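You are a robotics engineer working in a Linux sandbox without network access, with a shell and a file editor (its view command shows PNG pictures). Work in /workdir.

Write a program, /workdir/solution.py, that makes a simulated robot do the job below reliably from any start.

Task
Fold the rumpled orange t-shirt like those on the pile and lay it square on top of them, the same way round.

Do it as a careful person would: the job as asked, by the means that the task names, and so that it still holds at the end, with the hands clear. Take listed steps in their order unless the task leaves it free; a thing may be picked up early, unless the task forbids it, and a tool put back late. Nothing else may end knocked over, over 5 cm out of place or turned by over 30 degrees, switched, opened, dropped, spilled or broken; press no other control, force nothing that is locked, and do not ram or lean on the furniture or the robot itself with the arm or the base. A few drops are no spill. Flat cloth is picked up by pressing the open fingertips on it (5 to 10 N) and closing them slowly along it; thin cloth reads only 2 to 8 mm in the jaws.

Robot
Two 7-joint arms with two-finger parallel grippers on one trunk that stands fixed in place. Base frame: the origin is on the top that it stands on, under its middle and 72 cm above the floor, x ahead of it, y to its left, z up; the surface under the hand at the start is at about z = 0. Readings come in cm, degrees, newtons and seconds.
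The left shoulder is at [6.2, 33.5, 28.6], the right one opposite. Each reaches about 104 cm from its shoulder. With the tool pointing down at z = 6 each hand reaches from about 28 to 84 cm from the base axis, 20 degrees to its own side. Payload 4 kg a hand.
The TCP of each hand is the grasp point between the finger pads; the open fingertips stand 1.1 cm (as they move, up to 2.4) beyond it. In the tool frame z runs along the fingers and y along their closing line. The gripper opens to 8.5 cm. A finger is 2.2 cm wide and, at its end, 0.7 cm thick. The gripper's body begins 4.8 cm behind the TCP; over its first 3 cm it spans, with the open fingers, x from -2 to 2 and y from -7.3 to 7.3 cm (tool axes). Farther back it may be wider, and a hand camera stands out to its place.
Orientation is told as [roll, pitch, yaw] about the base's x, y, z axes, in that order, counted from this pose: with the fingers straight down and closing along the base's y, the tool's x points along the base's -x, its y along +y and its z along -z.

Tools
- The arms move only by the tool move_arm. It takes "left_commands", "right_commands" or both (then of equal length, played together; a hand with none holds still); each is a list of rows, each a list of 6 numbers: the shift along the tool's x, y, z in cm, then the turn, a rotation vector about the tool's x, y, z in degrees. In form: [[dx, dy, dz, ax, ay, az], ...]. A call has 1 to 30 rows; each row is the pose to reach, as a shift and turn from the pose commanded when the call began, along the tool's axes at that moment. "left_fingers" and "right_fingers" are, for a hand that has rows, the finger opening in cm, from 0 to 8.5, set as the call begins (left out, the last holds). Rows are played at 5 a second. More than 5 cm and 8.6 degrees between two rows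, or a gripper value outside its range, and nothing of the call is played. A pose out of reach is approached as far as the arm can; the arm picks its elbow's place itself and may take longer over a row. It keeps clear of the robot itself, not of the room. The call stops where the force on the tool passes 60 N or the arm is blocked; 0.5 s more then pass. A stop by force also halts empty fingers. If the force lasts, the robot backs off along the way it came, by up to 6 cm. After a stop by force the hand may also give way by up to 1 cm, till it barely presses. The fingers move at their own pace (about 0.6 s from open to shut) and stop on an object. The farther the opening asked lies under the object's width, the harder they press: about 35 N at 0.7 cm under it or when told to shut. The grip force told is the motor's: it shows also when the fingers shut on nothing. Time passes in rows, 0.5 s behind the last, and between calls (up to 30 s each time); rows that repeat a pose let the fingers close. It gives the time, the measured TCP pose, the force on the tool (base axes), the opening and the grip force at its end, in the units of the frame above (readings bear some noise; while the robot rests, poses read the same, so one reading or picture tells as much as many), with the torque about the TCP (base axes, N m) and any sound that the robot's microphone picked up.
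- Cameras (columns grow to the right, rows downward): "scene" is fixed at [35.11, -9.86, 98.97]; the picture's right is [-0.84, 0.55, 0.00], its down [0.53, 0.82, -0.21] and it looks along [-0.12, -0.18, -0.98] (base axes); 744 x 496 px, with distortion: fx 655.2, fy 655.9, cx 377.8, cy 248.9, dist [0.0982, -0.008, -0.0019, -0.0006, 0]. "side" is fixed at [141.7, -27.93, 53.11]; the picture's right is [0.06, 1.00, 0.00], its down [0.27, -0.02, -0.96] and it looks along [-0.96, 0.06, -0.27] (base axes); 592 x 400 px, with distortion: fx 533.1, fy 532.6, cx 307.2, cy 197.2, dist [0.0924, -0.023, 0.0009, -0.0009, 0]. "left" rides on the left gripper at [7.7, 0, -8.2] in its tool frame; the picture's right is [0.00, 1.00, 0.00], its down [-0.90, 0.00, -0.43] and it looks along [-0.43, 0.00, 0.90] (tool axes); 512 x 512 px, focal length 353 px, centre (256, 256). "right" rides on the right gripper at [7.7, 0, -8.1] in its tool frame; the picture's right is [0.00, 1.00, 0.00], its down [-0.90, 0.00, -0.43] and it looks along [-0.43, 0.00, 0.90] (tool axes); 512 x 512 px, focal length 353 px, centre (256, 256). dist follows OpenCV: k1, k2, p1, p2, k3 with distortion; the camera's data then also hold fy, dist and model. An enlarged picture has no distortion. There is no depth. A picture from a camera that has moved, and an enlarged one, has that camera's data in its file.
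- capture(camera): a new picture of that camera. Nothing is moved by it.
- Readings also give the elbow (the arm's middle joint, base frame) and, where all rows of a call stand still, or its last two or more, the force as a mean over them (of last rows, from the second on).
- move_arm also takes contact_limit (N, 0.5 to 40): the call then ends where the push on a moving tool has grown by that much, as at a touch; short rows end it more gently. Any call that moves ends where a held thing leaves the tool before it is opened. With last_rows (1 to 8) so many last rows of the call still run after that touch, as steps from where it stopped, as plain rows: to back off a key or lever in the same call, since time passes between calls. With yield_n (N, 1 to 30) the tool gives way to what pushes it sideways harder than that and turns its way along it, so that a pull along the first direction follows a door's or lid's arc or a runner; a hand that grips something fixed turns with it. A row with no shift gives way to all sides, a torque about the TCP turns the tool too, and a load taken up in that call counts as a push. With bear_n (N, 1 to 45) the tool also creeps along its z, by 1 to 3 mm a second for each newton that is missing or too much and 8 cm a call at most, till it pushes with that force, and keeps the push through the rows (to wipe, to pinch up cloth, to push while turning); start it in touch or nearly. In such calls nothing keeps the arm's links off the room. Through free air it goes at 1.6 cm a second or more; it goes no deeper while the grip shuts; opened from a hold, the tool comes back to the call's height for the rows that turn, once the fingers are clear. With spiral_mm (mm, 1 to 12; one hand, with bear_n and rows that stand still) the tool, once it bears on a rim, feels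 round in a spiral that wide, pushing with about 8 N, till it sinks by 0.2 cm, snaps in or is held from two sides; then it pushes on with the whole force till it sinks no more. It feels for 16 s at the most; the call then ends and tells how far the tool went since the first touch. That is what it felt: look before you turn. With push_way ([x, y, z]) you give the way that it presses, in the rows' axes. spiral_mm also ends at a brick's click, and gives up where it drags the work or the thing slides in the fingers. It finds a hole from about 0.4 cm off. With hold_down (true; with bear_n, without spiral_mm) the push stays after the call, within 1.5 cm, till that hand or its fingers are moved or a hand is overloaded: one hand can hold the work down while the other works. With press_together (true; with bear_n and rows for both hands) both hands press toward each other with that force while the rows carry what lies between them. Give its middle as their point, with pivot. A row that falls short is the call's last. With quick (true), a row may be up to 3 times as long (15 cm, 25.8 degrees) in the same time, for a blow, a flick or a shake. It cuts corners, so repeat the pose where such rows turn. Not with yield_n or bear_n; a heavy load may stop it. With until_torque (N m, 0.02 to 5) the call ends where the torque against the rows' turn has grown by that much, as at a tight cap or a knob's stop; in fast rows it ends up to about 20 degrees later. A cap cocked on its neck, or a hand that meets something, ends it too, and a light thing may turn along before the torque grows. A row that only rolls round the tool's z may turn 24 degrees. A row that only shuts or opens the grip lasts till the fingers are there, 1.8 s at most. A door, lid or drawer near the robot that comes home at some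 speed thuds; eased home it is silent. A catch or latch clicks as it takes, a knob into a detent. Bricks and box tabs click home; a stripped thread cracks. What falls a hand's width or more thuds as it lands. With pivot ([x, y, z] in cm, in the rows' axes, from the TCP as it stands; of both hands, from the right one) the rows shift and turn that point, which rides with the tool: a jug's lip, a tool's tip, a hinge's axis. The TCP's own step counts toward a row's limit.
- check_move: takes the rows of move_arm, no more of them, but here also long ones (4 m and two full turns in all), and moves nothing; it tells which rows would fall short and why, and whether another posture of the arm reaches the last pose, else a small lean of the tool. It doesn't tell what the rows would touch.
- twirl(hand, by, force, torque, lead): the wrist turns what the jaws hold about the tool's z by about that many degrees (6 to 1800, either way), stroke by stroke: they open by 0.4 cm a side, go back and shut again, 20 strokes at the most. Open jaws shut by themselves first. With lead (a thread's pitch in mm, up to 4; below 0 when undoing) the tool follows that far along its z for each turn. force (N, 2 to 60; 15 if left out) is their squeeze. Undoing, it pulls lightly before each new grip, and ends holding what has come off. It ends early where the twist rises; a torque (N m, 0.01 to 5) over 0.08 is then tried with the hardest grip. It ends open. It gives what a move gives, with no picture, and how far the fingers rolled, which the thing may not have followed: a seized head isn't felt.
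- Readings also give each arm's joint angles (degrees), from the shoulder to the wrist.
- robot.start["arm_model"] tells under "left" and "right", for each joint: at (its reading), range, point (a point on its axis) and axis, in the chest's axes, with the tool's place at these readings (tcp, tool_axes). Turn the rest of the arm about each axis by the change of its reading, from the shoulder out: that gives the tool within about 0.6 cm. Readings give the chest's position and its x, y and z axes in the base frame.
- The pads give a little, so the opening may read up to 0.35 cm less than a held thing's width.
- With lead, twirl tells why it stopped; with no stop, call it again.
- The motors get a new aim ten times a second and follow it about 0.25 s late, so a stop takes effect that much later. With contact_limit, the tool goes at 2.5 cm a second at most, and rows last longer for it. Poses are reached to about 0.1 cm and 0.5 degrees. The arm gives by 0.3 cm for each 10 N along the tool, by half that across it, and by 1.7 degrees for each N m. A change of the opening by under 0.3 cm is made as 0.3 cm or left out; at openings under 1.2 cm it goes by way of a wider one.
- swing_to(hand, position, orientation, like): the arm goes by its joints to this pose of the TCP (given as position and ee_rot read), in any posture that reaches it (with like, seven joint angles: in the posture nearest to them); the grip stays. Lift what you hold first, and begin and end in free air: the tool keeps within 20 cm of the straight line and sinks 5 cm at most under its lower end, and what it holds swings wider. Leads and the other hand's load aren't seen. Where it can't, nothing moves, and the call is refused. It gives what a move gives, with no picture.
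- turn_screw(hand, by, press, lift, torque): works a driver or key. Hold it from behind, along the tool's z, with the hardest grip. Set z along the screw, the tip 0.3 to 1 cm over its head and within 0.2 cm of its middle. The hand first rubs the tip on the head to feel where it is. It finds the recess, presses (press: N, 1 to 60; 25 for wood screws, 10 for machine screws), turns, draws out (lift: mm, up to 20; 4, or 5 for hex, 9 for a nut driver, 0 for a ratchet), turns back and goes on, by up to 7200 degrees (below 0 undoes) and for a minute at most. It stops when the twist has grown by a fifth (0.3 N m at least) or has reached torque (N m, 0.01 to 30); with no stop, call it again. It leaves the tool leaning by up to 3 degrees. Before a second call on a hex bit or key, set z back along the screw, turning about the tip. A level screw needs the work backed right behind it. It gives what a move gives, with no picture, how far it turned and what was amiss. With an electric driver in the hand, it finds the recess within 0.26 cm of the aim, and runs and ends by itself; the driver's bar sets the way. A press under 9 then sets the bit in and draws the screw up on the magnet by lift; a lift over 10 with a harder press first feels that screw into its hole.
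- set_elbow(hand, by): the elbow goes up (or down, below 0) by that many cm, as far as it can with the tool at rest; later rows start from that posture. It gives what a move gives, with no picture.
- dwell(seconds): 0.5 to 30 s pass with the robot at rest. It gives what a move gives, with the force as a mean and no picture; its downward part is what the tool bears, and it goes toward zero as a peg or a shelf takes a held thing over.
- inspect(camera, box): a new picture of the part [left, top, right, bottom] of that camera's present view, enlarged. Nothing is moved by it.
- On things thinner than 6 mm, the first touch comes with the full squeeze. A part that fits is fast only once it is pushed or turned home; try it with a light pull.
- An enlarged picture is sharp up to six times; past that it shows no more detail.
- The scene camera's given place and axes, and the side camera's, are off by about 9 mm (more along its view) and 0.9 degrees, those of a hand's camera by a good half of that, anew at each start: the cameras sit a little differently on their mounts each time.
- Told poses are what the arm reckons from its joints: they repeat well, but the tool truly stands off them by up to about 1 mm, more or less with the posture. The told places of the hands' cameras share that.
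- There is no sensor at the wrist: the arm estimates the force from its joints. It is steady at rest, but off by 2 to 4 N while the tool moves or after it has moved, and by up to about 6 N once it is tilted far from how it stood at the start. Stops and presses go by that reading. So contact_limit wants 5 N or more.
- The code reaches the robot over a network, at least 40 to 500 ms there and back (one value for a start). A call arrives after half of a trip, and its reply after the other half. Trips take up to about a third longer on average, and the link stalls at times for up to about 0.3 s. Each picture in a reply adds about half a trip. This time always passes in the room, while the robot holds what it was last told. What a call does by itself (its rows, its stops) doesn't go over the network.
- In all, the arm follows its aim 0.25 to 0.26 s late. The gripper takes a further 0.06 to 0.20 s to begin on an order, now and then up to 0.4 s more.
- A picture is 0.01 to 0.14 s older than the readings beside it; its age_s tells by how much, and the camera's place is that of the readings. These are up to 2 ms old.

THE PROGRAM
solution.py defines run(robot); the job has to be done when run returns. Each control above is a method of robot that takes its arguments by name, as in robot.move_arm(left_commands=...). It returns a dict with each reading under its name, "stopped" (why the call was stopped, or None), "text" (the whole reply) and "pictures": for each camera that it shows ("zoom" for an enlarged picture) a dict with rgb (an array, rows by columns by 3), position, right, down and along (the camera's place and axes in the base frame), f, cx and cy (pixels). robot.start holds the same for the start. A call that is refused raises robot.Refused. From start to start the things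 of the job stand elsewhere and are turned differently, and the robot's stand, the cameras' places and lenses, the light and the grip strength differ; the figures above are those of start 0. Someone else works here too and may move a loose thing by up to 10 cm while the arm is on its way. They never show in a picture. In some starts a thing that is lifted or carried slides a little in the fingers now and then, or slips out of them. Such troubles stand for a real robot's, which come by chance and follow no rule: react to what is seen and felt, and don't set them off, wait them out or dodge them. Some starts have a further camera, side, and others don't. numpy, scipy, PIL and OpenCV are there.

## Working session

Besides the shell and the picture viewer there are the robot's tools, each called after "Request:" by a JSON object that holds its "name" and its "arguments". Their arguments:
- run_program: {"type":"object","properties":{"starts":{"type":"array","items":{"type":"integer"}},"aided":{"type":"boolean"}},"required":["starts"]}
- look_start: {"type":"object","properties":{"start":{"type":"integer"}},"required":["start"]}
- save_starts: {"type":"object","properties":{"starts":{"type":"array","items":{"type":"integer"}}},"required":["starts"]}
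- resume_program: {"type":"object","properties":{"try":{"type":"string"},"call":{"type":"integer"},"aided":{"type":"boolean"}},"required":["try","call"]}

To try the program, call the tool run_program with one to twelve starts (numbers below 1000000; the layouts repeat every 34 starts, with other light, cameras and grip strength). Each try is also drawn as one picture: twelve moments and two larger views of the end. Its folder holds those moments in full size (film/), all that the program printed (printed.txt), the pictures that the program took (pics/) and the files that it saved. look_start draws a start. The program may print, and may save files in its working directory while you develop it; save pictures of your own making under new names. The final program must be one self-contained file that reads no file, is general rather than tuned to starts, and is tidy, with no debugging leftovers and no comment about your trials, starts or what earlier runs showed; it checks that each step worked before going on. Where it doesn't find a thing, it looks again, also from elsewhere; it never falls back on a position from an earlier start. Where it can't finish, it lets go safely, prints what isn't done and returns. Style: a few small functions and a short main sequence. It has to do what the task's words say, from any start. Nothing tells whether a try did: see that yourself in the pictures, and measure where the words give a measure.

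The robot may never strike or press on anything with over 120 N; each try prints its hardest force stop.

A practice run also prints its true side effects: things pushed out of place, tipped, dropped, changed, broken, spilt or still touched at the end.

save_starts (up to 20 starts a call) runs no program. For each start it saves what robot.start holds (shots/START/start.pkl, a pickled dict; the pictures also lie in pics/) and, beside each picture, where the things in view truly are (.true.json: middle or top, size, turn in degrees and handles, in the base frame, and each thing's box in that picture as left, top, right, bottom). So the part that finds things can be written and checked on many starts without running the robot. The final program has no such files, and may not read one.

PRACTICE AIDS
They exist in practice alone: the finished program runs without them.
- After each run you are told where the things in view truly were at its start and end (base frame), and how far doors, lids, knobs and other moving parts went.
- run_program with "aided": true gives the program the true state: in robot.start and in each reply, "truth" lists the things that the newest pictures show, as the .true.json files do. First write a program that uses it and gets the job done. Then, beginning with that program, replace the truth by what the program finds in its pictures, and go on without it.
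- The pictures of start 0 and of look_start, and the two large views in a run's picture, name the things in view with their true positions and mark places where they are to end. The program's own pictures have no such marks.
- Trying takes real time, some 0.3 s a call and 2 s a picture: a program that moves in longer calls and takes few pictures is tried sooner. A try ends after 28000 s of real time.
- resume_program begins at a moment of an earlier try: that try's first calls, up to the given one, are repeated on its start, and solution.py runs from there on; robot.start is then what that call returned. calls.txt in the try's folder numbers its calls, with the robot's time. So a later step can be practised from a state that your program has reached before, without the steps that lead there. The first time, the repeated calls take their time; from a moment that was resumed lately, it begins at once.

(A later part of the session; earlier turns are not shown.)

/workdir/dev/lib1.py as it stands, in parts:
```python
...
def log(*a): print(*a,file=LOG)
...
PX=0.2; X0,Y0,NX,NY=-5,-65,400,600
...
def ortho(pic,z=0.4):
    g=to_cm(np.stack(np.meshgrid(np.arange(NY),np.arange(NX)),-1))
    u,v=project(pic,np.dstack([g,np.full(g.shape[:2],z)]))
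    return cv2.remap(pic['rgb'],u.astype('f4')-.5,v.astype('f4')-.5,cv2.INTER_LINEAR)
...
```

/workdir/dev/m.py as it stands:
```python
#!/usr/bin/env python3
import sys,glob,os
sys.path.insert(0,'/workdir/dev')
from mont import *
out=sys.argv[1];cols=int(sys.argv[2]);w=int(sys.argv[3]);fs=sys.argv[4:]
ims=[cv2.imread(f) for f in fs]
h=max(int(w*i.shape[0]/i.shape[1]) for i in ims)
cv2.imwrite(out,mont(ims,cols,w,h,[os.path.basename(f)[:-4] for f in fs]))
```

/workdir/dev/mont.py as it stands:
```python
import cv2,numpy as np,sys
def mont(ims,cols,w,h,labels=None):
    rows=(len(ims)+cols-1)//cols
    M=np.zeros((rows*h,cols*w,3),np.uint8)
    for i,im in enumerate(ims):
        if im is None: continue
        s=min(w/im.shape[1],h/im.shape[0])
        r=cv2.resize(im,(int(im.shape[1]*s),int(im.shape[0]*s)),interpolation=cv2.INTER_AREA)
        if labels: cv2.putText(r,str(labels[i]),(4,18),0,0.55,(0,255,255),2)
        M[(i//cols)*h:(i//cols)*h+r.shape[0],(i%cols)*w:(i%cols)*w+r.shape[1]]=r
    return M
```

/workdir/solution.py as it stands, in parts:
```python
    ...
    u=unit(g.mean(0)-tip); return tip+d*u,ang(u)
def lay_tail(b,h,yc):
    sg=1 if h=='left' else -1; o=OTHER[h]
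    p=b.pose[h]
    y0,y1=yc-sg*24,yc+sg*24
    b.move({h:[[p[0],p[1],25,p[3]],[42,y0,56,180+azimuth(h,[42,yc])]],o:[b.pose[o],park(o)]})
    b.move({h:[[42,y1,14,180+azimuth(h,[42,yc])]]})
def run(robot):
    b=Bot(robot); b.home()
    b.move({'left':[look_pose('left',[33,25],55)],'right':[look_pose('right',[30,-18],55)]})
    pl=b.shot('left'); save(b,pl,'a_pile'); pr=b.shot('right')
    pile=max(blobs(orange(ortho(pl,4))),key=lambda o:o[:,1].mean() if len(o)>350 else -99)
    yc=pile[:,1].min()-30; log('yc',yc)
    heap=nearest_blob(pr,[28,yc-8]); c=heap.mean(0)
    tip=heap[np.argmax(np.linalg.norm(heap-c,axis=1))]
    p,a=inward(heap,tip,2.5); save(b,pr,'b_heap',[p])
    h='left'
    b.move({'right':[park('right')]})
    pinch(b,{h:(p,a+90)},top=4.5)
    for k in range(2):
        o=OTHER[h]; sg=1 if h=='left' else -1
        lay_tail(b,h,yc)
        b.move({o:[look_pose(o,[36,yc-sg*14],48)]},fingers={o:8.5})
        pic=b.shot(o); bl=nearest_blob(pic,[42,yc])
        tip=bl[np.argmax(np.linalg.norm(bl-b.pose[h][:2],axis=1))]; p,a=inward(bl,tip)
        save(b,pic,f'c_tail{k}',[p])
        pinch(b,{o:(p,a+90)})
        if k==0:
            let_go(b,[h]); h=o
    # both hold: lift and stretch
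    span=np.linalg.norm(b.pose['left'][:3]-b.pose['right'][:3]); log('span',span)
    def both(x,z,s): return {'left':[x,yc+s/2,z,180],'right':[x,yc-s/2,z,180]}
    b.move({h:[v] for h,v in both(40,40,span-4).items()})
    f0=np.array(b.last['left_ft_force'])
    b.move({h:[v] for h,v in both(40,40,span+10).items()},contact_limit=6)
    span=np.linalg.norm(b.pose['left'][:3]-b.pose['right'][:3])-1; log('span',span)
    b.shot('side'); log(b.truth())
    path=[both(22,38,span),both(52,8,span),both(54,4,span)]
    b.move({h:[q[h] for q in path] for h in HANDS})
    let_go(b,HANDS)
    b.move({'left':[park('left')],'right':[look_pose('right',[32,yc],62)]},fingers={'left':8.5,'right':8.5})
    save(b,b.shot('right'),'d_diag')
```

Request:
{"name": "run_program", "arguments": {"starts": [0,1,3,6,9,13,20,27], "aided": true}}

```text
start 0: the program crashed; ended at 19 s after 4 calls; force stops 0; side effects: none; picture: runs/005_start0/film.png
truly, at the start (base frame, cm): orange t-shirt middle [26.2, -14.8, 3.3], its own corners (two of the hem, then the upper outer ends) [[27.3, -9.8, 3.5], [28.9, -11.7, 0.1], [26.7, -18.8, 0.1], [20.3, -4.3, 1.1]], the middle of its top edge [20.0, -16.1, 0.2], 17% lying open; folded orange t-shirt middle [37.0, 32.3, 3.1], turned 91.0 degrees
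truly, at the end (base frame, cm): orange t-shirt middle [26.2, -14.8, 3.3], its own corners (two of the hem, then the upper outer ends) [[27.3, -9.8, 3.5], [28.9, -11.7, 0.1], [26.7, -18.8, 0.1], [20.3, -4.3, 1.1]], the middle of its top edge [20.0, -16.1, 0.2], 17% lying open; folded orange t-shirt middle [37.0, 32.3, 3.1], turned 91.0 degrees; folded orange t-shirt middle [36.2, 31.8, 1.0], turned 89.0 degrees
Traceback (most recent call last):
  File "solution.py", line 19, in run
    pl=b.shot('left'); save(b,pl,'a_pile'); pr=b.shot('right')
  File "/workdir/dev/lib1.py", line 86, in shot
    r=s.take(s.r.capture(camera=h)); return r['pictures'][h]
  File "/workdir/dev/lib1.py", line 42, in take
    R=Rot.from_euler('xyz',reply[h+'_ee_rot'],degrees=True).as_matrix()@DOWN
                           ~~~~~^^^^^^^^^^^^^
KeyError: 'left_ee_rot'

start 1: the program crashed; ended at 18 s after 4 calls; force stops 0; side effects: none; picture: runs/005_start1/film.png
truly, at the start (base frame, cm): orange t-shirt middle [20.8, -14.1, 3.3], its own corners (two of the hem, then the upper outer ends) [[24.6, -10.6, 3.5], [24.8, -13.1, 0.1], [19.0, -17.7, 0.1], [21.8, -2.1, 1.1]], the middle of its top edge [14.9, -11.7, 0.2], 17% lying open
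truly, at the end (base frame, cm): orange t-shirt middle [20.8, -14.1, 3.3], its own corners (two of the hem, then the upper outer ends) [[24.6, -10.6, 3.5], [24.8, -13.1, 0.1], [19.0, -17.7, 0.1], [21.8, -2.1, 1.1]], the middle of its top edge [14.9, -11.7, 0.2], 17% lying open; folded orange t-shirt middle [27.0, 32.3, 3.1], turned 91.0 degrees; folded orange t-shirt middle [26.2, 31.8, 1.0], turned 89.0 degrees
Traceback (most recent call last):
  File "solution.py", line 19, in run
    pl=b.shot('left'); save(b,pl,'a_pile'); pr=b.shot('right')
  File "/workdir/dev/lib1.py", line 86, in shot
    r=s.take(s.r.capture(camera=h)); return r['pictures'][h]
  File "/workdir/dev/lib1.py", line 42, in take
    R=Rot.from_euler('xyz',reply[h+'_ee_rot'],degrees=True).as_matrix()@DOWN
                           ~~~~~^^^^^^^^^^^^^
KeyError: 'left_ee_rot'

start 3: the program crashed; ended at 18 s after 4 calls; force stops 0; side effects: none; picture: runs/005_start3/film.png
truly, at the start (base frame, cm): orange t-shirt middle [26.9, -13.9, 3.3], its own corners (two of the hem, then the upper outer ends) [[30.9, -10.6, 3.5], [31.0, -13.1, 0.1], [24.9, -17.4, 0.1], [28.7, -2.0, 1.1]], the middle of its top edge [21.2, -11.1, 0.2], 18% lying open; folded orange t-shirt middle [37.0, 32.3, 3.1], turned 91.0 degrees; folded orange t-shirt middle [36.2, 31.8, 1.0], turned 89.0 degrees
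truly, at the end (base frame, cm): orange t-shirt middle [26.9, -13.9, 3.3], its own corners (two of the hem, then the upper outer ends) [[30.9, -10.6, 3.5], [31.0, -13.1, 0.1], [24.9, -17.4, 0.1], [28.7, -2.0, 1.1]], the middle of its top edge [21.2, -11.1, 0.2], 18% lying open; folded orange t-shirt middle [37.0, 32.3, 3.1], turned 91.0 degrees; folded orange t-shirt middle [36.2, 31.8, 1.0], turned 89.0 degrees
Traceback (most recent call last):
  File "solution.py", line 19, in run
    pl=b.shot('left'); save(b,pl,'a_pile'); pr=b.shot('right')
  File "/workdir/dev/lib1.py", line 86, in shot
    r=s.take(s.r.capture(camera=h)); return r['pictures'][h]
  File "/workdir/dev/lib1.py", line 42, in take
    R=Rot.from_euler('xyz',reply[h+'_ee_rot'],degrees=True).as_matrix()@DOWN
                           ~~~~~^^^^^^^^^^^^^
KeyError: 'left_ee_rot'

start 6: the program crashed; ended at 19 s after 4 calls; force stops 0; side effects: none; picture: runs/005_start6/film.png
truly, at the start (base frame, cm): orange t-shirt middle [31.0, -18.9, 3.3], its own corners (two of the hem, then the upper outer ends) [[32.9, -14.1, 3.5], [34.2, -16.2, 0.1], [31.0, -23.0, 0.1], [26.8, -7.7, 1.1]], the middle of its top edge [24.7, -19.3, 0.2], 18% lying open
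truly, at the end (base frame, cm): orange t-shirt middle [31.0, -18.9, 3.3], its own corners (two of the hem, then the upper outer ends) [[32.9, -14.1, 3.5], [34.2, -16.2, 0.1], [31.0, -23.0, 0.1], [26.8, -7.7, 1.1]], the middle of its top edge [24.7, -19.3, 0.2], 18% lying open; folded orange t-shirt middle [37.0, 32.3, 3.1], turned 91.0 degrees; folded orange t-shirt middle [36.2, 31.8, 1.0], turned 89.0 degrees
Traceback (most recent call last):
  File "solution.py", line 19, in run
    pl=b.shot('left'); save(b,pl,'a_pile'); pr=b.shot('right')
  File "/workdir/dev/lib1.py", line 86, in shot
    r=s.take(s.r.capture(camera=h)); return r['pictures'][h]
  File "/workdir/dev/lib1.py", line 42, in take
    R=Rot.from_euler('xyz',reply[h+'_ee_rot'],degrees=True).as_matrix()@DOWN
                           ~~~~~^^^^^^^^^^^^^
KeyError: 'left_ee_rot'

start 9: the program crashed; ended at 19 s after 4 calls; force stops 0; side effects: none; picture: runs/005_start9/film.png
truly, at the start (base frame, cm): orange t-shirt middle [29.5, -25.1, 3.3], its own corners (two of the hem, then the upper outer ends) [[31.9, -20.5, 3.5], [33.0, -22.8, 0.1], [29.0, -29.1, 0.1], [26.6, -13.4, 1.1]], the middle of its top edge [23.2, -24.7, 0.2], 17% lying open; folded orange t-shirt middle [37.0, 22.3, 3.1], turned 91.0 degrees
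truly, at the end (base frame, cm): orange t-shirt middle [29.5, -25.1, 3.3], its own corners (two of the hem, then the upper outer ends) [[31.9, -20.5, 3.5], [33.0, -22.8, 0.1], [29.0, -29.1, 0.1], [26.6, -13.4, 1.1]], the middle of its top edge [23.2, -24.7, 0.2], 17% lying open; folded orange t-shirt middle [37.0, 22.3, 3.1], turned 91.0 degrees; folded orange t-shirt middle [36.2, 21.8, 1.0], turned 89.0 degrees
Traceback (most recent call last):
  File "solution.py", line 19, in run
    pl=b.shot('left'); save(b,pl,'a_pile'); pr=b.shot('right')
  File "/workdir/dev/lib1.py", line 86, in shot
    r=s.take(s.r.capture(camera=h)); return r['pictures'][h]
  File "/workdir/dev/lib1.py", line 42, in take
    R=Rot.from_euler('xyz',reply[h+'_ee_rot'],degrees=True).as_matrix()@DOWN
                           ~~~~~^^^^^^^^^^^^^
KeyError: 'left_ee_rot'

start 13: the program crashed; ended at 19 s after 4 calls; force stops 0; side effects: none; picture: runs/005_start13/film.png
truly, at the start (base frame, cm): orange t-shirt middle [36.6, -16.1, 3.3], its own corners (two of the hem, then the upper outer ends) [[39.4, -11.8, 3.5], [40.2, -14.1, 0.1], [35.7, -20.1, 0.1], [34.6, -4.3, 1.1]], the middle of its top edge [30.3, -15.3, 0.2], 18% lying open
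truly, at the end (base frame, cm): orange t-shirt middle [36.6, -16.1, 3.3], its own corners (two of the hem, then the upper outer ends) [[39.4, -11.8, 3.5], [40.2, -14.1, 0.1], [35.7, -20.1, 0.1], [34.6, -4.3, 1.1]], the middle of its top edge [30.3, -15.3, 0.2], 18% lying open; folded orange t-shirt middle [37.0, 32.3, 3.1], turned 91.0 degrees; folded orange t-shirt middle [36.2, 31.8, 1.0], turned 89.0 degrees
Traceback (most recent call last):
  File "solution.py", line 19, in run
    pl=b.shot('left'); save(b,pl,'a_pile'); pr=b.shot('right')
  File "/workdir/dev/lib1.py", line 86, in shot
    r=s.take(s.r.capture(camera=h)); return r['pictures'][h]
  File "/workdir/dev/lib1.py", line 42, in take
    R=Rot.from_euler('xyz',reply[h+'_ee_rot'],degrees=True).as_matrix()@DOWN
                           ~~~~~^^^^^^^^^^^^^
KeyError: 'left_ee_rot'

start 20: the program crashed; ended at 19 s after 4 calls; force stops 0; side effects: none; picture: runs/005_start20/film.png
truly, at the start (base frame, cm): orange t-shirt middle [25.2, -29.5, 3.3], its own corners (two of the hem, then the upper outer ends) [[25.9, -24.5, 3.5], [27.7, -26.3, 0.1], [26.0, -33.5, 0.1], [18.5, -19.5, 1.1]], the middle of its top edge [19.1, -31.3, 0.2], 17% lying open; folded orange t-shirt middle [32.0, 17.3, 3.1], turned 91.0 degrees; folded orange t-shirt middle [31.2, 16.8, 1.0], turned 89.0 degrees
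truly, at the end (base frame, cm): orange t-shirt middle [25.2, -29.5, 3.3], its own corners (two of the hem, then the upper outer ends) [[25.9, -24.5, 3.5], [27.7, -26.3, 0.1], [26.0, -33.5, 0.1], [18.5, -19.5, 1.1]], the middle of its top edge [19.1, -31.3, 0.2], 17% lying open; folded orange t-shirt middle [32.0, 17.3, 3.1], turned 91.0 degrees; folded orange t-shirt middle [31.2, 16.8, 1.0], turned 89.0 degrees; thumb nut middle [22.5, 35.2, 1.2], turned -90.0 degrees
Traceback (most recent call last):
  File "solution.py", line 19, in run
    pl=b.shot('left'); save(b,pl,'a_pile'); pr=b.shot('right')
  File "/workdir/dev/lib1.py", line 86, in shot
    r=s.take(s.r.capture(camera=h)); return r['pictures'][h]
  File "/workdir/dev/lib1.py", line 42, in take
    R=Rot.from_euler('xyz',reply[h+'_ee_rot'],degrees=True).as_matrix()@DOWN
                           ~~~~~^^^^^^^^^^^^^
KeyError: 'left_ee_rot'

start 27: the program crashed; ended at 19 s after 4 calls; force stops 0; side effects: none; picture: runs/005_start27/film.png
truly, at the start (base frame, cm): orange t-shirt middle [37.1, -19.3, 3.3], its own corners (two of the hem, then the upper outer ends) [[40.2, -15.2, 3.5], [40.9, -17.6, 0.1], [35.9, -23.1, 0.1], [36.1, -7.3, 1.1]], the middle of its top edge [30.9, -17.8, 0.2], 17% lying open; folded orange t-shirt middle [37.0, 22.3, 3.1], turned 91.0 degrees; folded orange t-shirt middle [36.2, 21.8, 1.0], turned 89.0 degrees
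truly, at the end (base frame, cm): orange t-shirt middle [37.1, -19.3, 3.3], its own corners (two of the hem, then the upper outer ends) [[40.2, -15.2, 3.5], [40.9, -17.6, 0.1], [35.9, -23.1, 0.1], [36.1, -7.3, 1.1]], the middle of its top edge [30.9, -17.8, 0.2], 17% lying open; folded orange t-shirt middle [37.0, 22.3, 3.1], turned 91.0 degrees; folded orange t-shirt middle [36.2, 21.8, 1.0], turned 89.0 degrees
Traceback (most recent call last):
  File "solution.py", line 19, in run
    pl=b.shot('left'); save(b,pl,'a_pile'); pr=b.shot('right')
  File "/workdir/dev/lib1.py", line 86, in shot
    r=s.take(s.r.capture(camera=h)); return r['pictures'][h]
  File "/workdir/dev/lib1.py", line 42, in take
    R=Rot.from_euler('xyz',reply[h+'_ee_rot'],degrees=True).as_matrix()@DOWN
                           ~~~~~^^^^^^^^^^^^^
KeyError: 'left_ee_rot'
```

```bash
cd /workdir; for d in runs/005*; do echo $d $(stat -c '%y' $d/solution.py $d/log.txt | cut -c12-19); done; cut -c1-210 runs/005_start0/log.txt
```

```text
runs/005_start0 09:08:16 09:08:35
runs/005_start1 09:08:14 09:08:32
runs/005_start13 09:08:17 09:08:36
runs/005_start20 09:08:37 09:08:54
runs/005_start27 09:08:39 09:08:56
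runs/005_start3 09:08:16 09:08:33
runs/005_start6 09:08:18 09:08:37
runs/005_start9 09:08:17 09:08:35
home right [ 45.  -24.9  35.  180.   -0.1  -0. ] [12.7, 11.8, 1.6, 85.1, -0.4, 83.2, -11.1] 7.5
home left [ 45.   25.   35.  180.1  -0.1  -0. ] [13.0, 11.8, 2.1, 85.2, -0.5, 83.1, -11.0] 16.1
  mv l [ 29.7  26.   44.3 163.4  24.4  -7.3] err 0.08 F [-0.8, 0.9, -1.6] w 8.52 n 6 t 18.4(+2.3) real 3  [ 11 -27  -1 105  -2  76   3]
  mv r [ 27.1 -19.8  44.2 212.2  21.8  13.5] err 0.09 F [0.6, -0.2, 0.2] w 8.52 n 6 t 18.4(+2.3) real 3  [ 16 -27  -5 105  -7  76  10]
```

```bash
cd /workdir; sed -i "s/r=s.take(s.r.capture(camera=h)); return r\['pictures'\]\[h\]/r=s.r.capture(camera=h); s.last['truth']=r.get('truth',[]); return r['pictures'][h]/" dev/lib1.py
cd dev; cat > lay.py <<'E'
from lib1 import *
from mont import mont
ims=[]
for i in range(34):
    d=pickle.load(open(f'../shots/{i}/start.pkl','rb'));pic=d['pictures']['scene']
    im=ortho(pic,0)[...,::-1].copy()
    for x in (48,53,58): cv2.line(im,(0,int((x-X0)/PX)),(NY,int((x-X0)/PX)),(255,0,0),1)
    for y in (-38,-48,-53): cv2.line(im,(int((y-Y0)/PX),0),(int((y-Y0)/PX),NX),(255,0,0),1)
    ims.append(im)
cv2.imwrite('v.png',mont(ims,6,330,220,list(range(34))))
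E
python3 lay.py
```

```text
(no output)
```

View /workdir/dev/v.png

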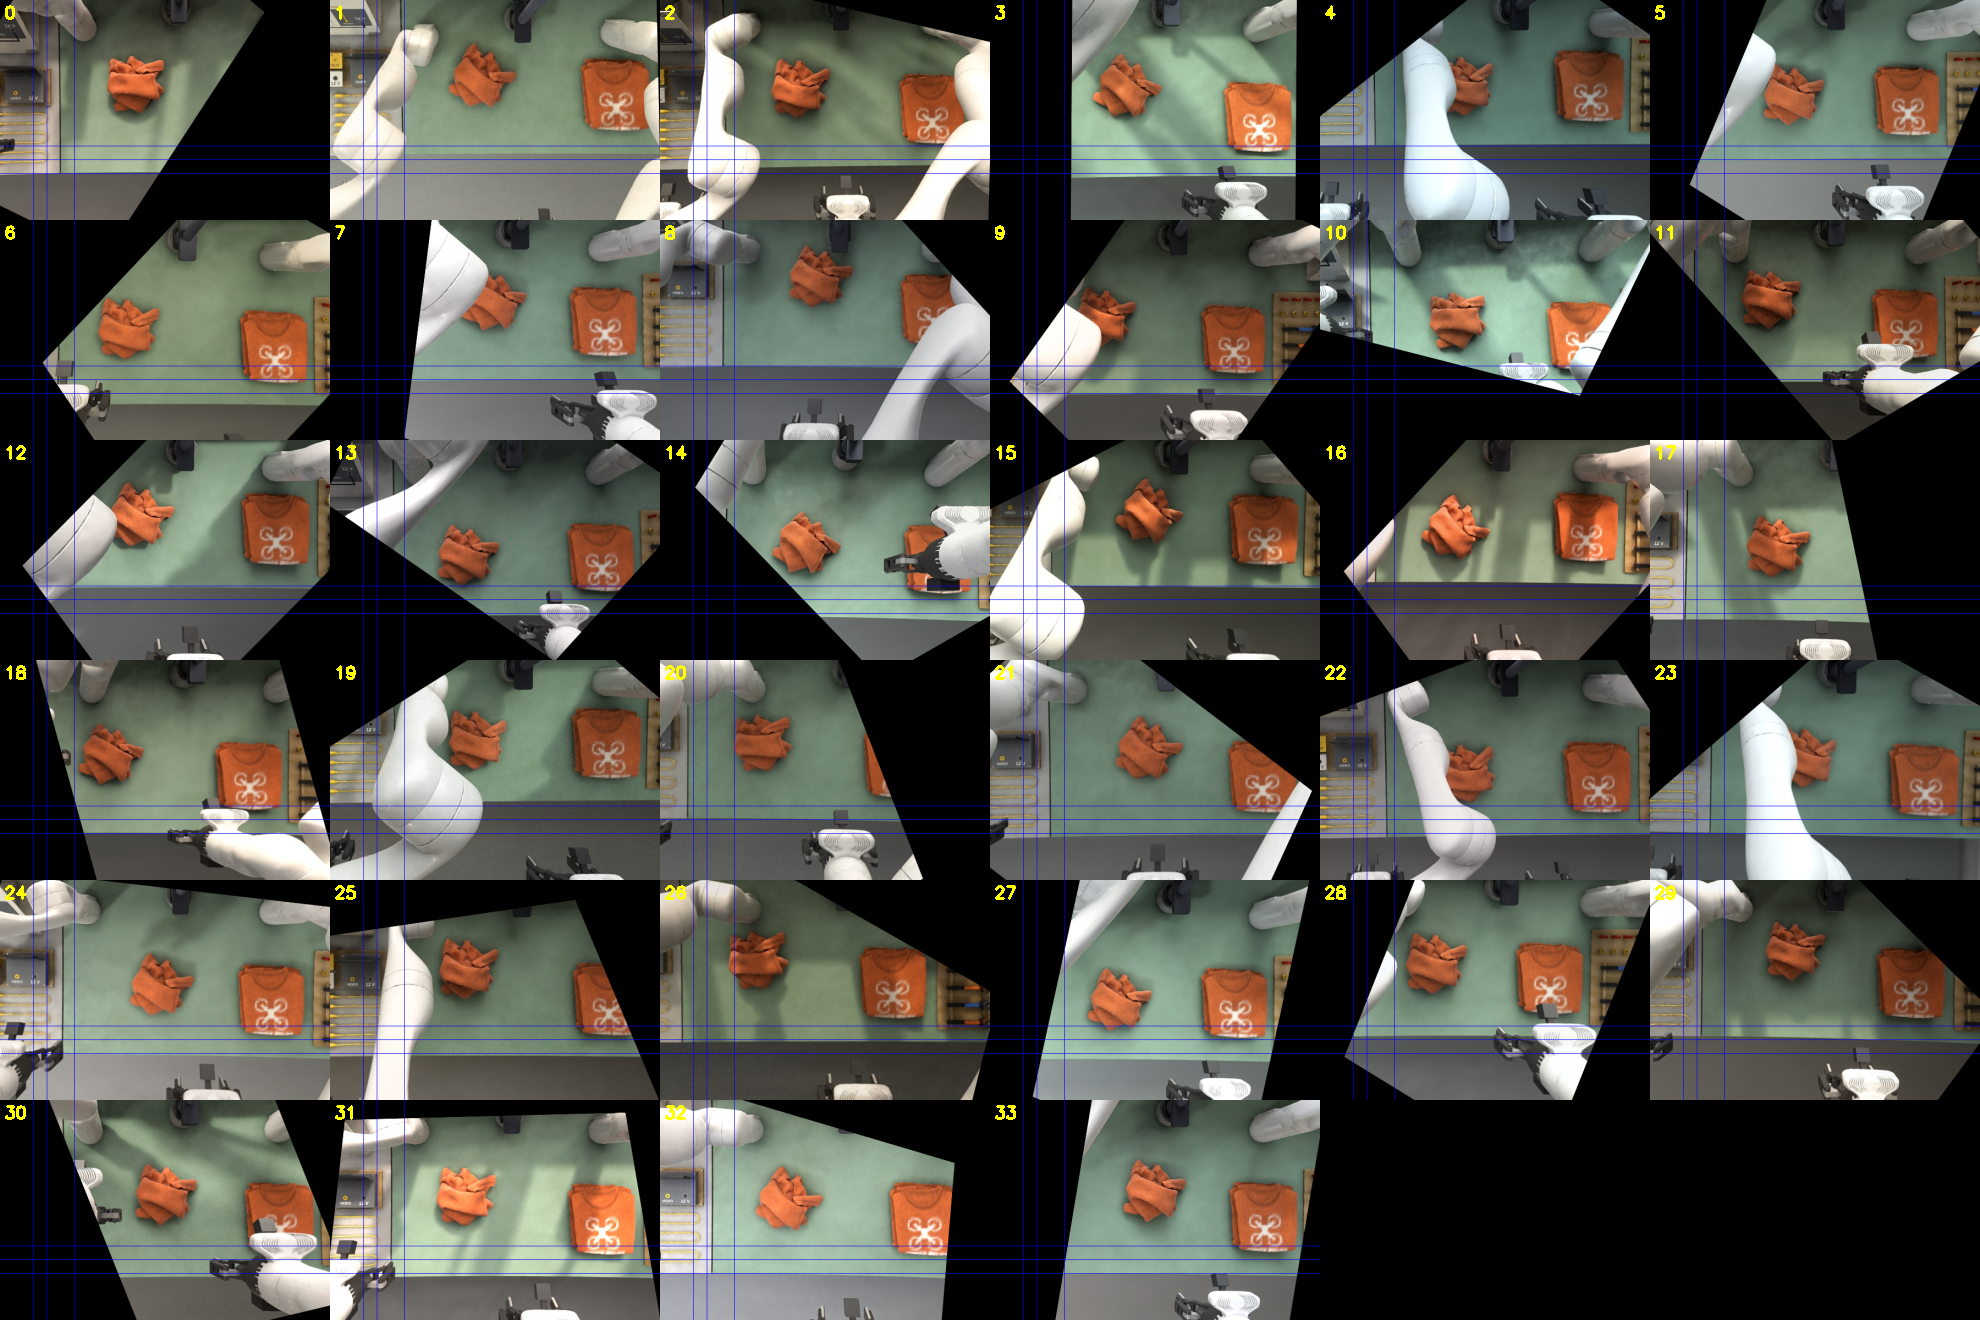

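```bash
cd /workdir; python3 - <<'E'
s=open('solution.py').read()
s=s.replace("def lay_tail(b,h,yc):","def lay_tail(b,h,yc,xl):").replace("[42,y0","[xl,y0").replace("[42,y1","[xl,y1").replace("[42,yc]","[xl,yc]")
s=s.replace("yc=pile[:,1].min()-30; log('yc',yc)","yc=pile[:,1].min()-31; xe=pile[:,0].max()+9; xl=xe-16; log('yc',yc,xe)")
s=s.replace("lay_tail(b,h,yc)\n","lay_tail(b,h,yc,xl)\n").replace("[36,yc-sg*14]","[xl-4,yc-sg*14]")
s=s.replace("both(22,38,span),both(52,8,span),both(54,4,span)","both(xe-32,38,span),both(xe-6,8,span),both(xe-4,4,span)").replace("[32,yc],62","[xe-24,yc],62")
open('solution.py','w').write(s)
E
```

```text
(no output)
```

Request:
{"name": "run_program", "arguments": {"starts": [0,1,5,9,16,20], "aided": true}}

```text
start 0: the program ran to its end; ended at 101 s after 33 calls; force stops 0; side effects: none; picture: runs/006_start0/film.png
truly, at the start (base frame, cm): orange t-shirt middle [26.2, -14.8, 3.3], its own corners (two of the hem, then the upper outer ends) [[27.3, -9.8, 3.5], [28.9, -11.7, 0.1], [26.7, -18.8, 0.1], [20.3, -4.3, 1.1]], the middle of its top edge [20.0, -16.1, 0.2], 17% lying open; folded orange t-shirt middle [37.0, 32.3, 3.1], turned 91.0 degrees
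truly, at the end (base frame, cm): orange t-shirt middle [48.8, -7.7, 1.0], its own corners (two of the hem, then the upper outer ends) [[42.2, -12.2, 0.2], [52.7, -34.0, 0.2], [29.6, -20.7, 0.6], [52.6, 19.5, 1.6]], the middle of its top edge [40.4, 4.6, 1.0], 50% lying open; folded orange t-shirt middle [37.0, 32.3, 3.1], turned 91.0 degrees; folded orange t-shirt middle [36.2, 31.8, 1.0], turned 89.0 degrees; thumb nut middle [27.5, 50.2, 1.2], turned -90.0 degrees; orange motor arm middle [38.9, 56.6, 3.5], turned 90.0 degrees; arm parts board middle [36.8, 56.2, 1.1], turned 90.0 degrees; red spacer middle [22.5, 50.2, 2.1], turned 90.0 degrees

start 1: the program ran to its end; ended at 91 s after 33 calls; force stops 0; side effects: none; picture: runs/006_start1/film.png
truly, at the start (base frame, cm): orange t-shirt middle [20.8, -14.1, 3.3], its own corners (two of the hem, then the upper outer ends) [[24.6, -10.6, 3.5], [24.8, -13.1, 0.1], [19.0, -17.7, 0.1], [21.8, -2.1, 1.1]], the middle of its top edge [14.9, -11.7, 0.2], 17% lying open
truly, at the end (base frame, cm): orange t-shirt middle [38.0, -10.4, 0.8], its own corners (two of the hem, then the upper outer ends) [[34.3, -14.0, 0.2], [45.4, -36.8, 0.8], [17.8, -22.7, 0.1], [44.7, 18.4, 1.4]], the middle of its top edge [27.9, 3.1, 0.2], 58% lying open; folded orange t-shirt middle [27.0, 32.3, 3.1], turned 91.0 degrees; folded orange t-shirt middle [26.2, 31.8, 1.0], turned 89.0 degrees; arm parts board middle [26.8, 56.2, 1.1], turned 90.0 degrees

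start 5: the program ran to its end; ended at 81 s after 33 calls; force stops 0; side effects: none; picture: runs/006_start5/film.png
truly, at the start (base frame, cm): orange t-shirt middle [29.7, -14.0, 3.3], its own corners (two of the hem, then the upper outer ends) [[32.2, -9.5, 3.5], [33.2, -11.8, 0.1], [29.0, -18.0, 0.1], [27.1, -2.3, 1.1]], the middle of its top edge [23.4, -13.4, 0.2], 18% lying open
truly, at the end (base frame, cm): orange t-shirt middle [44.5, -16.1, 0.4], its own corners (two of the hem, then the upper outer ends) [[40.5, -23.1, 0.2], [47.9, -43.8, 0.7], [22.4, -25.5, 0.1], [53.4, 7.7, -6.6]], the middle of its top edge [33.8, -0.1, 0.2], 60% lying open; blue motor arm middle [39.7, 51.6, 3.5], turned 90.0 degrees; orange motor arm middle [45.5, 51.6, 3.5], turned 90.0 degrees; orange motor arm middle [33.9, 51.6, 3.5], turned 90.0 degrees; folded orange t-shirt middle [32.0, 27.3, 3.1], turned 91.0 degrees; arm parts board middle [31.8, 51.2, 1.1], turned 90.0 degrees; blue motor arm middle [28.1, 51.6, 3.5], turned 90.0 degrees; thumb nut middle [22.5, 45.2, 1.2], turned -90.0 degrees; folded orange t-shirt middle [31.2, 26.8, 1.0], turned 89.0 degrees; thumb nut middle [22.5, 49.2, 1.2], turned -90.0 degrees; thumb nut middle [22.5, 53.2, 1.2], turned -90.0 degrees; red spacer middle [17.5, 45.2, 2.1], turned 90.0 degrees; red spacer middle [17.5, 49.2, 2.1], turned 90.0 degrees; red spacer middle [17.5, 53.2, 2.1], turned 90.0 degrees

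start 9: the program ran to its end; ended at 103 s after 33 calls; force stops 0; side effects: none; picture: runs/006_start9/film.png
truly, at the start (base frame, cm): orange t-shirt middle [29.5, -25.1, 3.3], its own corners (two of the hem, then the upper outer ends) [[31.9, -20.5, 3.5], [33.0, -22.8, 0.1], [29.0, -29.1, 0.1], [26.6, -13.4, 1.1]], the middle of its top edge [23.2, -24.7, 0.2], 17% lying open; folded orange t-shirt middle [37.0, 22.3, 3.1], turned 91.0 degrees
truly, at the end (base frame, cm): orange t-shirt middle [50.3, -14.6, 1.1], its own corners (two of the hem, then the upper outer ends) [[45.3, -20.4, 0.2], [57.0, -42.7, 0.4], [32.2, -27.3, 0.1], [51.1, 10.2, 0.9]], the middle of its top edge [41.0, -0.8, 0.2], 50% lying open; orange motor arm middle [38.9, 46.6, 3.5], turned 90.0 degrees; blue motor arm middle [44.7, 46.6, 3.5], turned 90.0 degrees; blue motor arm middle [33.1, 46.6, 3.5], turned 90.0 degrees; arm parts board middle [36.8, 46.2, 1.1], turned 90.0 degrees; thumb nut middle [27.5, 40.2, 1.2], turned -90.0 degrees; thumb nut middle [27.5, 44.2, 1.2], turned -90.0 degrees; thumb nut middle [27.5, 48.2, 1.2], turned -90.0 degrees; red spacer middle [22.5, 40.2, 2.1], turned 90.0 degrees; red spacer middle [22.5, 44.2, 2.1], turned 90.0 degrees; thumb nut middle [27.5, 52.2, 1.2], turned -90.0 degrees; folded orange t-shirt middle [37.0, 22.3, 3.1], turned 91.0 degrees; red spacer middle [22.5, 48.2, 2.1], turned 90.0 degrees; red spacer middle [22.5, 52.2, 2.1], turned 90.0 degrees; folded orange t-shirt middle [36.2, 21.8, 1.0], turned 89.0 degrees

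start 16: the program ran to its end; ended at 102 s after 33 calls; force stops 0; side effects: none; picture: runs/006_start16/film.png
truly, at the start (base frame, cm): orange t-shirt middle [28.4, -14.8, 3.3], its own corners (two of the hem, then the upper outer ends) [[32.6, -11.8, 3.5], [32.5, -14.3, 0.1], [26.2, -18.1, 0.1], [31.0, -3.1, 1.1]], the middle of its top edge [22.9, -11.7, 0.2], 18% lying open
truly, at the end (base frame, cm): orange t-shirt middle [41.3, -8.2, 0.6], its own corners (two of the hem, then the upper outer ends) [[31.6, -9.2, 0.2], [43.4, -33.5, 1.2], [28.9, -24.9, 0.1], [46.6, 20.5, 0.8]], the middle of its top edge [29.2, 1.7, 0.2], 52% lying open; folded orange t-shirt middle [27.0, 32.3, 3.1], turned 91.0 degrees; orange motor arm middle [40.5, 56.6, 3.5], turned 90.0 degrees; blue motor arm middle [34.7, 56.6, 3.5], turned 90.0 degrees; folded orange t-shirt middle [26.2, 31.8, 1.0], turned 89.0 degrees; orange motor arm middle [28.9, 56.6, 3.5], turned 90.0 degrees; arm parts board middle [26.8, 56.2, 1.1], turned 90.0 degrees; blue motor arm middle [23.1, 56.6, 3.5], turned 90.0 degrees; thumb nut middle [17.5, 50.2, 1.2], turned -90.0 degrees; thumb nut middle [17.5, 54.2, 1.2], turned -90.0 degrees

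start 20: the program ran to its end; ended at 94 s after 33 calls; force stops 0; side effects: none; picture: runs/006_start20/film.png
truly, at the start (base frame, cm): orange t-shirt middle [25.2, -29.5, 3.3], its own corners (two of the hem, then the upper outer ends) [[25.9, -24.5, 3.5], [27.7, -26.3, 0.1], [26.0, -33.5, 0.1], [18.5, -19.5, 1.1]], the middle of its top edge [19.1, -31.3, 0.2], 17% lying open; folded orange t-shirt middle [32.0, 17.3, 3.1], turned 91.0 degrees; folded orange t-shirt middle [31.2, 16.8, 1.0], turned 89.0 degrees
truly, at the end (base frame, cm): orange t-shirt middle [43.0, -23.3, 1.0], its own corners (two of the hem, then the upper outer ends) [[40.0, -28.1, 0.3], [49.9, -51.2, 0.2], [23.4, -34.0, 0.1], [52.4, 2.5, 1.3]], the middle of its top edge [33.5, -8.6, 0.2], 53% lying open; blue motor arm middle [39.7, 41.6, 3.5], turned 90.0 degrees; orange motor arm middle [45.5, 41.6, 3.5], turned 90.0 degrees; orange motor arm middle [33.9, 41.6, 3.5], turned 90.0 degrees; blue motor arm middle [28.1, 41.6, 3.5], turned 90.0 degrees; arm parts board middle [31.8, 41.2, 1.1], turned 90.0 degrees; thumb nut middle [22.5, 43.2, 1.2], turned -90.0 degrees; thumb nut middle [22.5, 39.2, 1.2], turned -90.0 degrees; thumb nut middle [22.5, 35.2, 1.2], turned -90.0 degrees; red spacer middle [17.5, 35.2, 2.1], turned 90.0 degrees; folded orange t-shirt middle [32.0, 17.3, 3.1], turned 91.0 degrees
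```

```bash
cd /workdir; for d in runs/006*; do echo $d $(stat -c '%y' $d/solution.py $d/log.txt | cut -c12-19); done; cut -c1-200 runs/006_start0/log.txt; cd dev; ./m.py v.png 4 480 $(for s in 0 1 5 9 16 20; do ls ../runs/006_start$s/[bcd]_*.png; done)
```

```text
runs/006_start0 09:10:08 09:23:07
runs/006_start1 09:10:06 09:22:00
runs/006_start16 09:10:08 09:23:32
runs/006_start20 09:10:08 09:21:59
runs/006_start5 09:10:07 09:20:27
runs/006_start9 09:10:07 09:22:34
home right [ 45.  -25.   35.  180.2  -0.2  -0. ] [12.2, 11.9, 1.1, 85.1, -0.3, 83.2, -10.9] 7.5
home left [ 45.   25.   35.  180.    0.1   0. ] [13.2, 11.7, 2.3, 85.3, -0.4, 83.0, -10.9] 16.1
  mv l [ 29.8  25.9  44.4 163.5  24.2  -7.3] err 0.14 F [-1.5, 1.0, -1.6] w 8.52 n 6 t 18.9(+2.8) real 4  [ 12 -27  -1 105  -2  76   2]
  mv r [ 27.  -19.7  44.2 211.7  21.9  13.4] err 0.14 F [0.1, -0.7, 0.3] w 8.52 n 6 t 18.9(+2.8) real 4  [ 16 -27  -6 105  -6  76   9]
a_pile [[27.3, -9.8, 3.5], [28.9, -11.7, 0.1], [26.7, -18.8, 0.1], [20.3, -4.3, 1.1]] [20.0, -16.1, 0.2] 0.17 9.2
yc -9.599999999999994 57.2
b_heap [[27.3, -9.8, 3.5], [28.9, -11.7, 0.1], [26.7, -18.8, 0.1], [20.3, -4.3, 1.1]] [20.0, -16.1, 0.2] 0.17 9.2
  mv r [ 40.1 -54.9  38.1 180.4   0.1   0.2] err 0.24 F [-1.0, 2.1, 0.3] w 8.52 n 9 t 23.2(+4.3) real 4  [-3 13 39 79 -9 89 42]
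  mv l [ 18.5  -6.9   4.4 132.8   0.1   0.1] err 0.15 F [-0.6, 1.8, -0.2] w 3.96 n 14 t 26.9(+3.7) real 9  [ 49  43 -34 110  38  38 -60]
  mv l [ 18.6  -6.9   3.4 132.9   0.1  -0. ] err 1.00 F [0.4, 0.8, 0.0] w 3.96 n 5 t 28.7(+1.8) real 20  [ 49  43 -33 110  39  37 -61]
  mv l [ 18.7  -7.    2.8 132.8   0.2  -0.1] err 0.56 F [-0.7, 2.0, 7.2] w 0.36 n 2 t 31.1(+2.4) real 37  [ 50  44 -32 110  40  36 -62]
  mv l [ 41.2 -33.6  55.7 129.5  23.4 -44.5] err 0.33 F [-2.3, 0.5, -1.2] w 0.36 n 18 t 36.3(+5.2) real 66  [ 47  36 -44  36  37  64 -24]
  mv r [ 40.  -55.   37.9 179.9  -0.2  -0.3] err 0.12 F [-0.3, 1.8, -0.2] w 8.52 n 18 t 36.3(+5.2) real 66  [-3 13 39 80 -8 89 42]
  mv l [ 41.1  14.5  14.1 129.7  -0.2  -0.2] err 0.22 F [-0.5, 2.0, 0.8] w 0.36 n 15 t 40.1(+3.8) real 44  [ -4  31 -45 109  28  51  -4]
  mv r [ 34.  -24.7  37.4 196.6  24.4   7.3] err 0.13 F [2.9, -1.8, 2.4] w 8.52 n 7 t 43.2(+3.1) real 34  [ 17 -21   0 116   0  60   0]
c_tail0 [[43.1, -11.9, 0.8], [53.2, -32.1, 0.2], [39.8, -28.2, 0.1], [41.6, 15.0, 10.8]] [39.6, -8.0, 1.9] 0.32 13.6
  mv r [ 50.8 -31.1   3.6 136.8   0.1   0.1] err 0.15 F [-1.4, -0.6, -0.5] w 4.08 n 12 t 47.0(+3.8) real 40  [  8  40   9 105 -10  34 -35]
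  mv r [ 51.  -31.1   2.5 136.9   0.5   0.2] err 1.15 F [-0.9, 0.0, 7.4] w 4.08 n 5 t 48.9(+1.9) real 21  [  7  41   8 106 -11  32 -35]
  mv r [ 51.1 -31.1   2.7 137.1   0.6   0.3] err 0.23 F [-0.4, 0.9, 7.2] w 0.32 n 2 t 54.9(+6.0) real 77  [  7  41   8 106 -11  32 -34]
  mv l [ 41.1  14.4  14.1 129.7   0.    0.3] err 0.00 F [0.1, 1.5, -0.1] w 5.04 n 2 t 56.5(+1.6) real 20  [ -3  31 -44 108  28  51  -5]
  mv l [ 41.1  14.4  26.1 129.7   0.    0.3] err 0.05 F [-0.3, 1.2, -1.1] w 5.04 n 3 t 58.7(+2.2) real 20  [ -9  22 -52  96  19  70   3]
  mv r [ 41.3  14.7  55.6 213.5  17.3  23.2] err 0.52 F [0.1, -1.3, 0.9] w 0.24 n 20 t 63.6(+4.9) real 45  [ 49  24  -8  36   5  91 -21]
  mv l [ 40.   42.1  37.9 179.9   0.1  -0.3] err 0.14 F [-1.4, -0.9, -1.0] w 5.04 n 20 t 63.6(+4.9) real 45  [-44   7 -33  87   3  87  11]
  mv r [ 41.2 -33.5  13.9 213.8  -0.2  -0.1] err 0.09 F [-0.4, 1.0, 0.3] w 0.24 n 15 t 68.2(+4.6) real 37  [  3  19   6 118  -2  42  37]
  mv l [ 34.7   6.6  37.3 137.9  18.8 -16.6] err 0.07 F [0.2, 1.5, -0.9] w 8.52 n 8 t 70.6(+2.4) real 18  [-33 -14 -57 104 -22  59  23]
c_tail1 [[42.2, -6.8, 0.9], [43.2, -32.0, 9.7], [48.1, -3.1, 2.9], [27.3, 14.8, 0.8]] [46.2, 2.6, 0.1] 0.44 12.2
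  mv l [ 27.6  12.7   3.5 116.7  -0.   -0.4] err 0.21 F [-0.4, 1.3, -1.6] w 4.04 n 9 t 74.5(+3.9) real 26  [-111  -36 -138  133  -55   28   81]
  mv l [ 27.5  12.6   2.4 116.7   0.   -0.5] err 1.03 F [-3.2, 2.0, 9.3] w 4.08 n 5 t 76.3(+1.8) real 14  [-113  -37 -141  134  -59   26   84]
  mv l [ 27.6  12.6   2.6 116.8  -0.2  -0.4] err 0.20 F [-1.1, 0.4, 6.8] w 0.4 n 2 t 82.3(+6.0) real 71  [-112  -37 -140  133  -58   27   83]
span 49.41451102662051
  mv l [ 39.8  13.1  39.8 179.8   0.2  -0. ] err 0.33 F [-1.3, -0.1, -0.8] w 0.36 n 9 t 86.0(+3.7) real 46  [-101  -27  -94   76  -28   99    1]
  mv r [ 40.  -32.4  40.  180.    0.1   0. ] err 0.07 F [-0.8, 1.8, 0.4] w 0.24 n 9 t 86.0(+3.7) real 46  [ 9  3  9 86  0 90  0]
  mv l [ 40.   20.   40.  179.6   0.1  -0.3] err 0.15 F [-1.1, -5.2, -1.6] w 0.48 n 2 t 89.6(+3.6) real 32  [-103  -23  -91   80  -23   97    9]
  mv r [ 40.  -39.2  39.9 180.    0.1   0.3] err 0.16 F [0.7, 5.8, 1.6] w 0.24 n 2 t 89.6(+3.6) real 32  [ 2  4 14 85 -1 90 12]
span 58.15012256961096
{'name': 'orange t-shirt', 'centre': [40.7, -8.6, 29.4], 'corners': [[42.6, -38.5, 36.8], [41.9, 20.1, 37.4], [37.8, 20.0, 38.1], [38.5, -39.2, 37.7]], 'top_z': 39.1, 'own_corners': [[43.1, -12.5, 19.
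  mv l [ 53.2  19.8   4.1 180.4  -0.4   0.2] err 0.28 F [-1.3, -3.1, 0.3] w 0.44 n 14 t 93.7(+4.1) real 30  [-133  -58 -120   95  -55   61   30]
  mv r [ 53.1 -38.8   4.  180.   -0.3   0.1] err 0.17 F [-0.3, 4.6, 2.4] w 0.24 n 14 t 93.7(+4.1) real 30  [  0  42  11 100 -12  39  18]
  mv l [ 53.2  19.7   4.  180.4  -0.2   0.4] err 0.03 F [-2.2, 1.2, -0.9] w 5.0 n 2 t 96.0(+2.3) real 16  [-133  -58 -120   95  -55   61   30]
  mv r [ 53.1 -39.1   4.  179.9  -0.3  -0.1] err 0.26 F [0.3, -0.2, 2.3] w 5.04 n 2 t 96.0(+2.3) real 16  [  0  42  11 100 -12  39  18]
  mv l [ 53.2  19.9  16.1 180.4  -0.    0.4] err 0.21 F [1.0, 0.9, -1.6] w 5.0 n 3 t 97.5(+1.5) real 8  [-130  -48 -111   88  -46   74   24]
  mv r [ 53.  -39.   16.  179.9  -0.2  -0.1] err 0.09 F [0.6, -1.0, -1.0] w 5.04 n 3 t 97.5(+1.5) real 8  [ 2 31 14 94 -8 56 14]
  mv l [ 39.9  42.1  38.  180.4  -0.1  -0.2] err 0.11 F [-1.5, 1.0, -1.2] w 8.52 n 12 t 100.7(+3.2) real 4  [-136  -19  -95   86  -19   92   40]
  mv r [ 30.6 -11.7  51.3 220.5  19.7  16.3] err 0.16 F [1.6, -0.5, 1.8] w 8.52 n 12 t 100.7(+3.2) real 4  [ 20 -14 -12  85  -5  83   6]
d_diag [[42.2, -12.2, 0.2], [52.7, -34.0, 0.2], [29.6, -20.7, 0.6], [52.6, 19.5, 1.6]] [40.4, 4.6, 1.0] 0.5 4.2
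```

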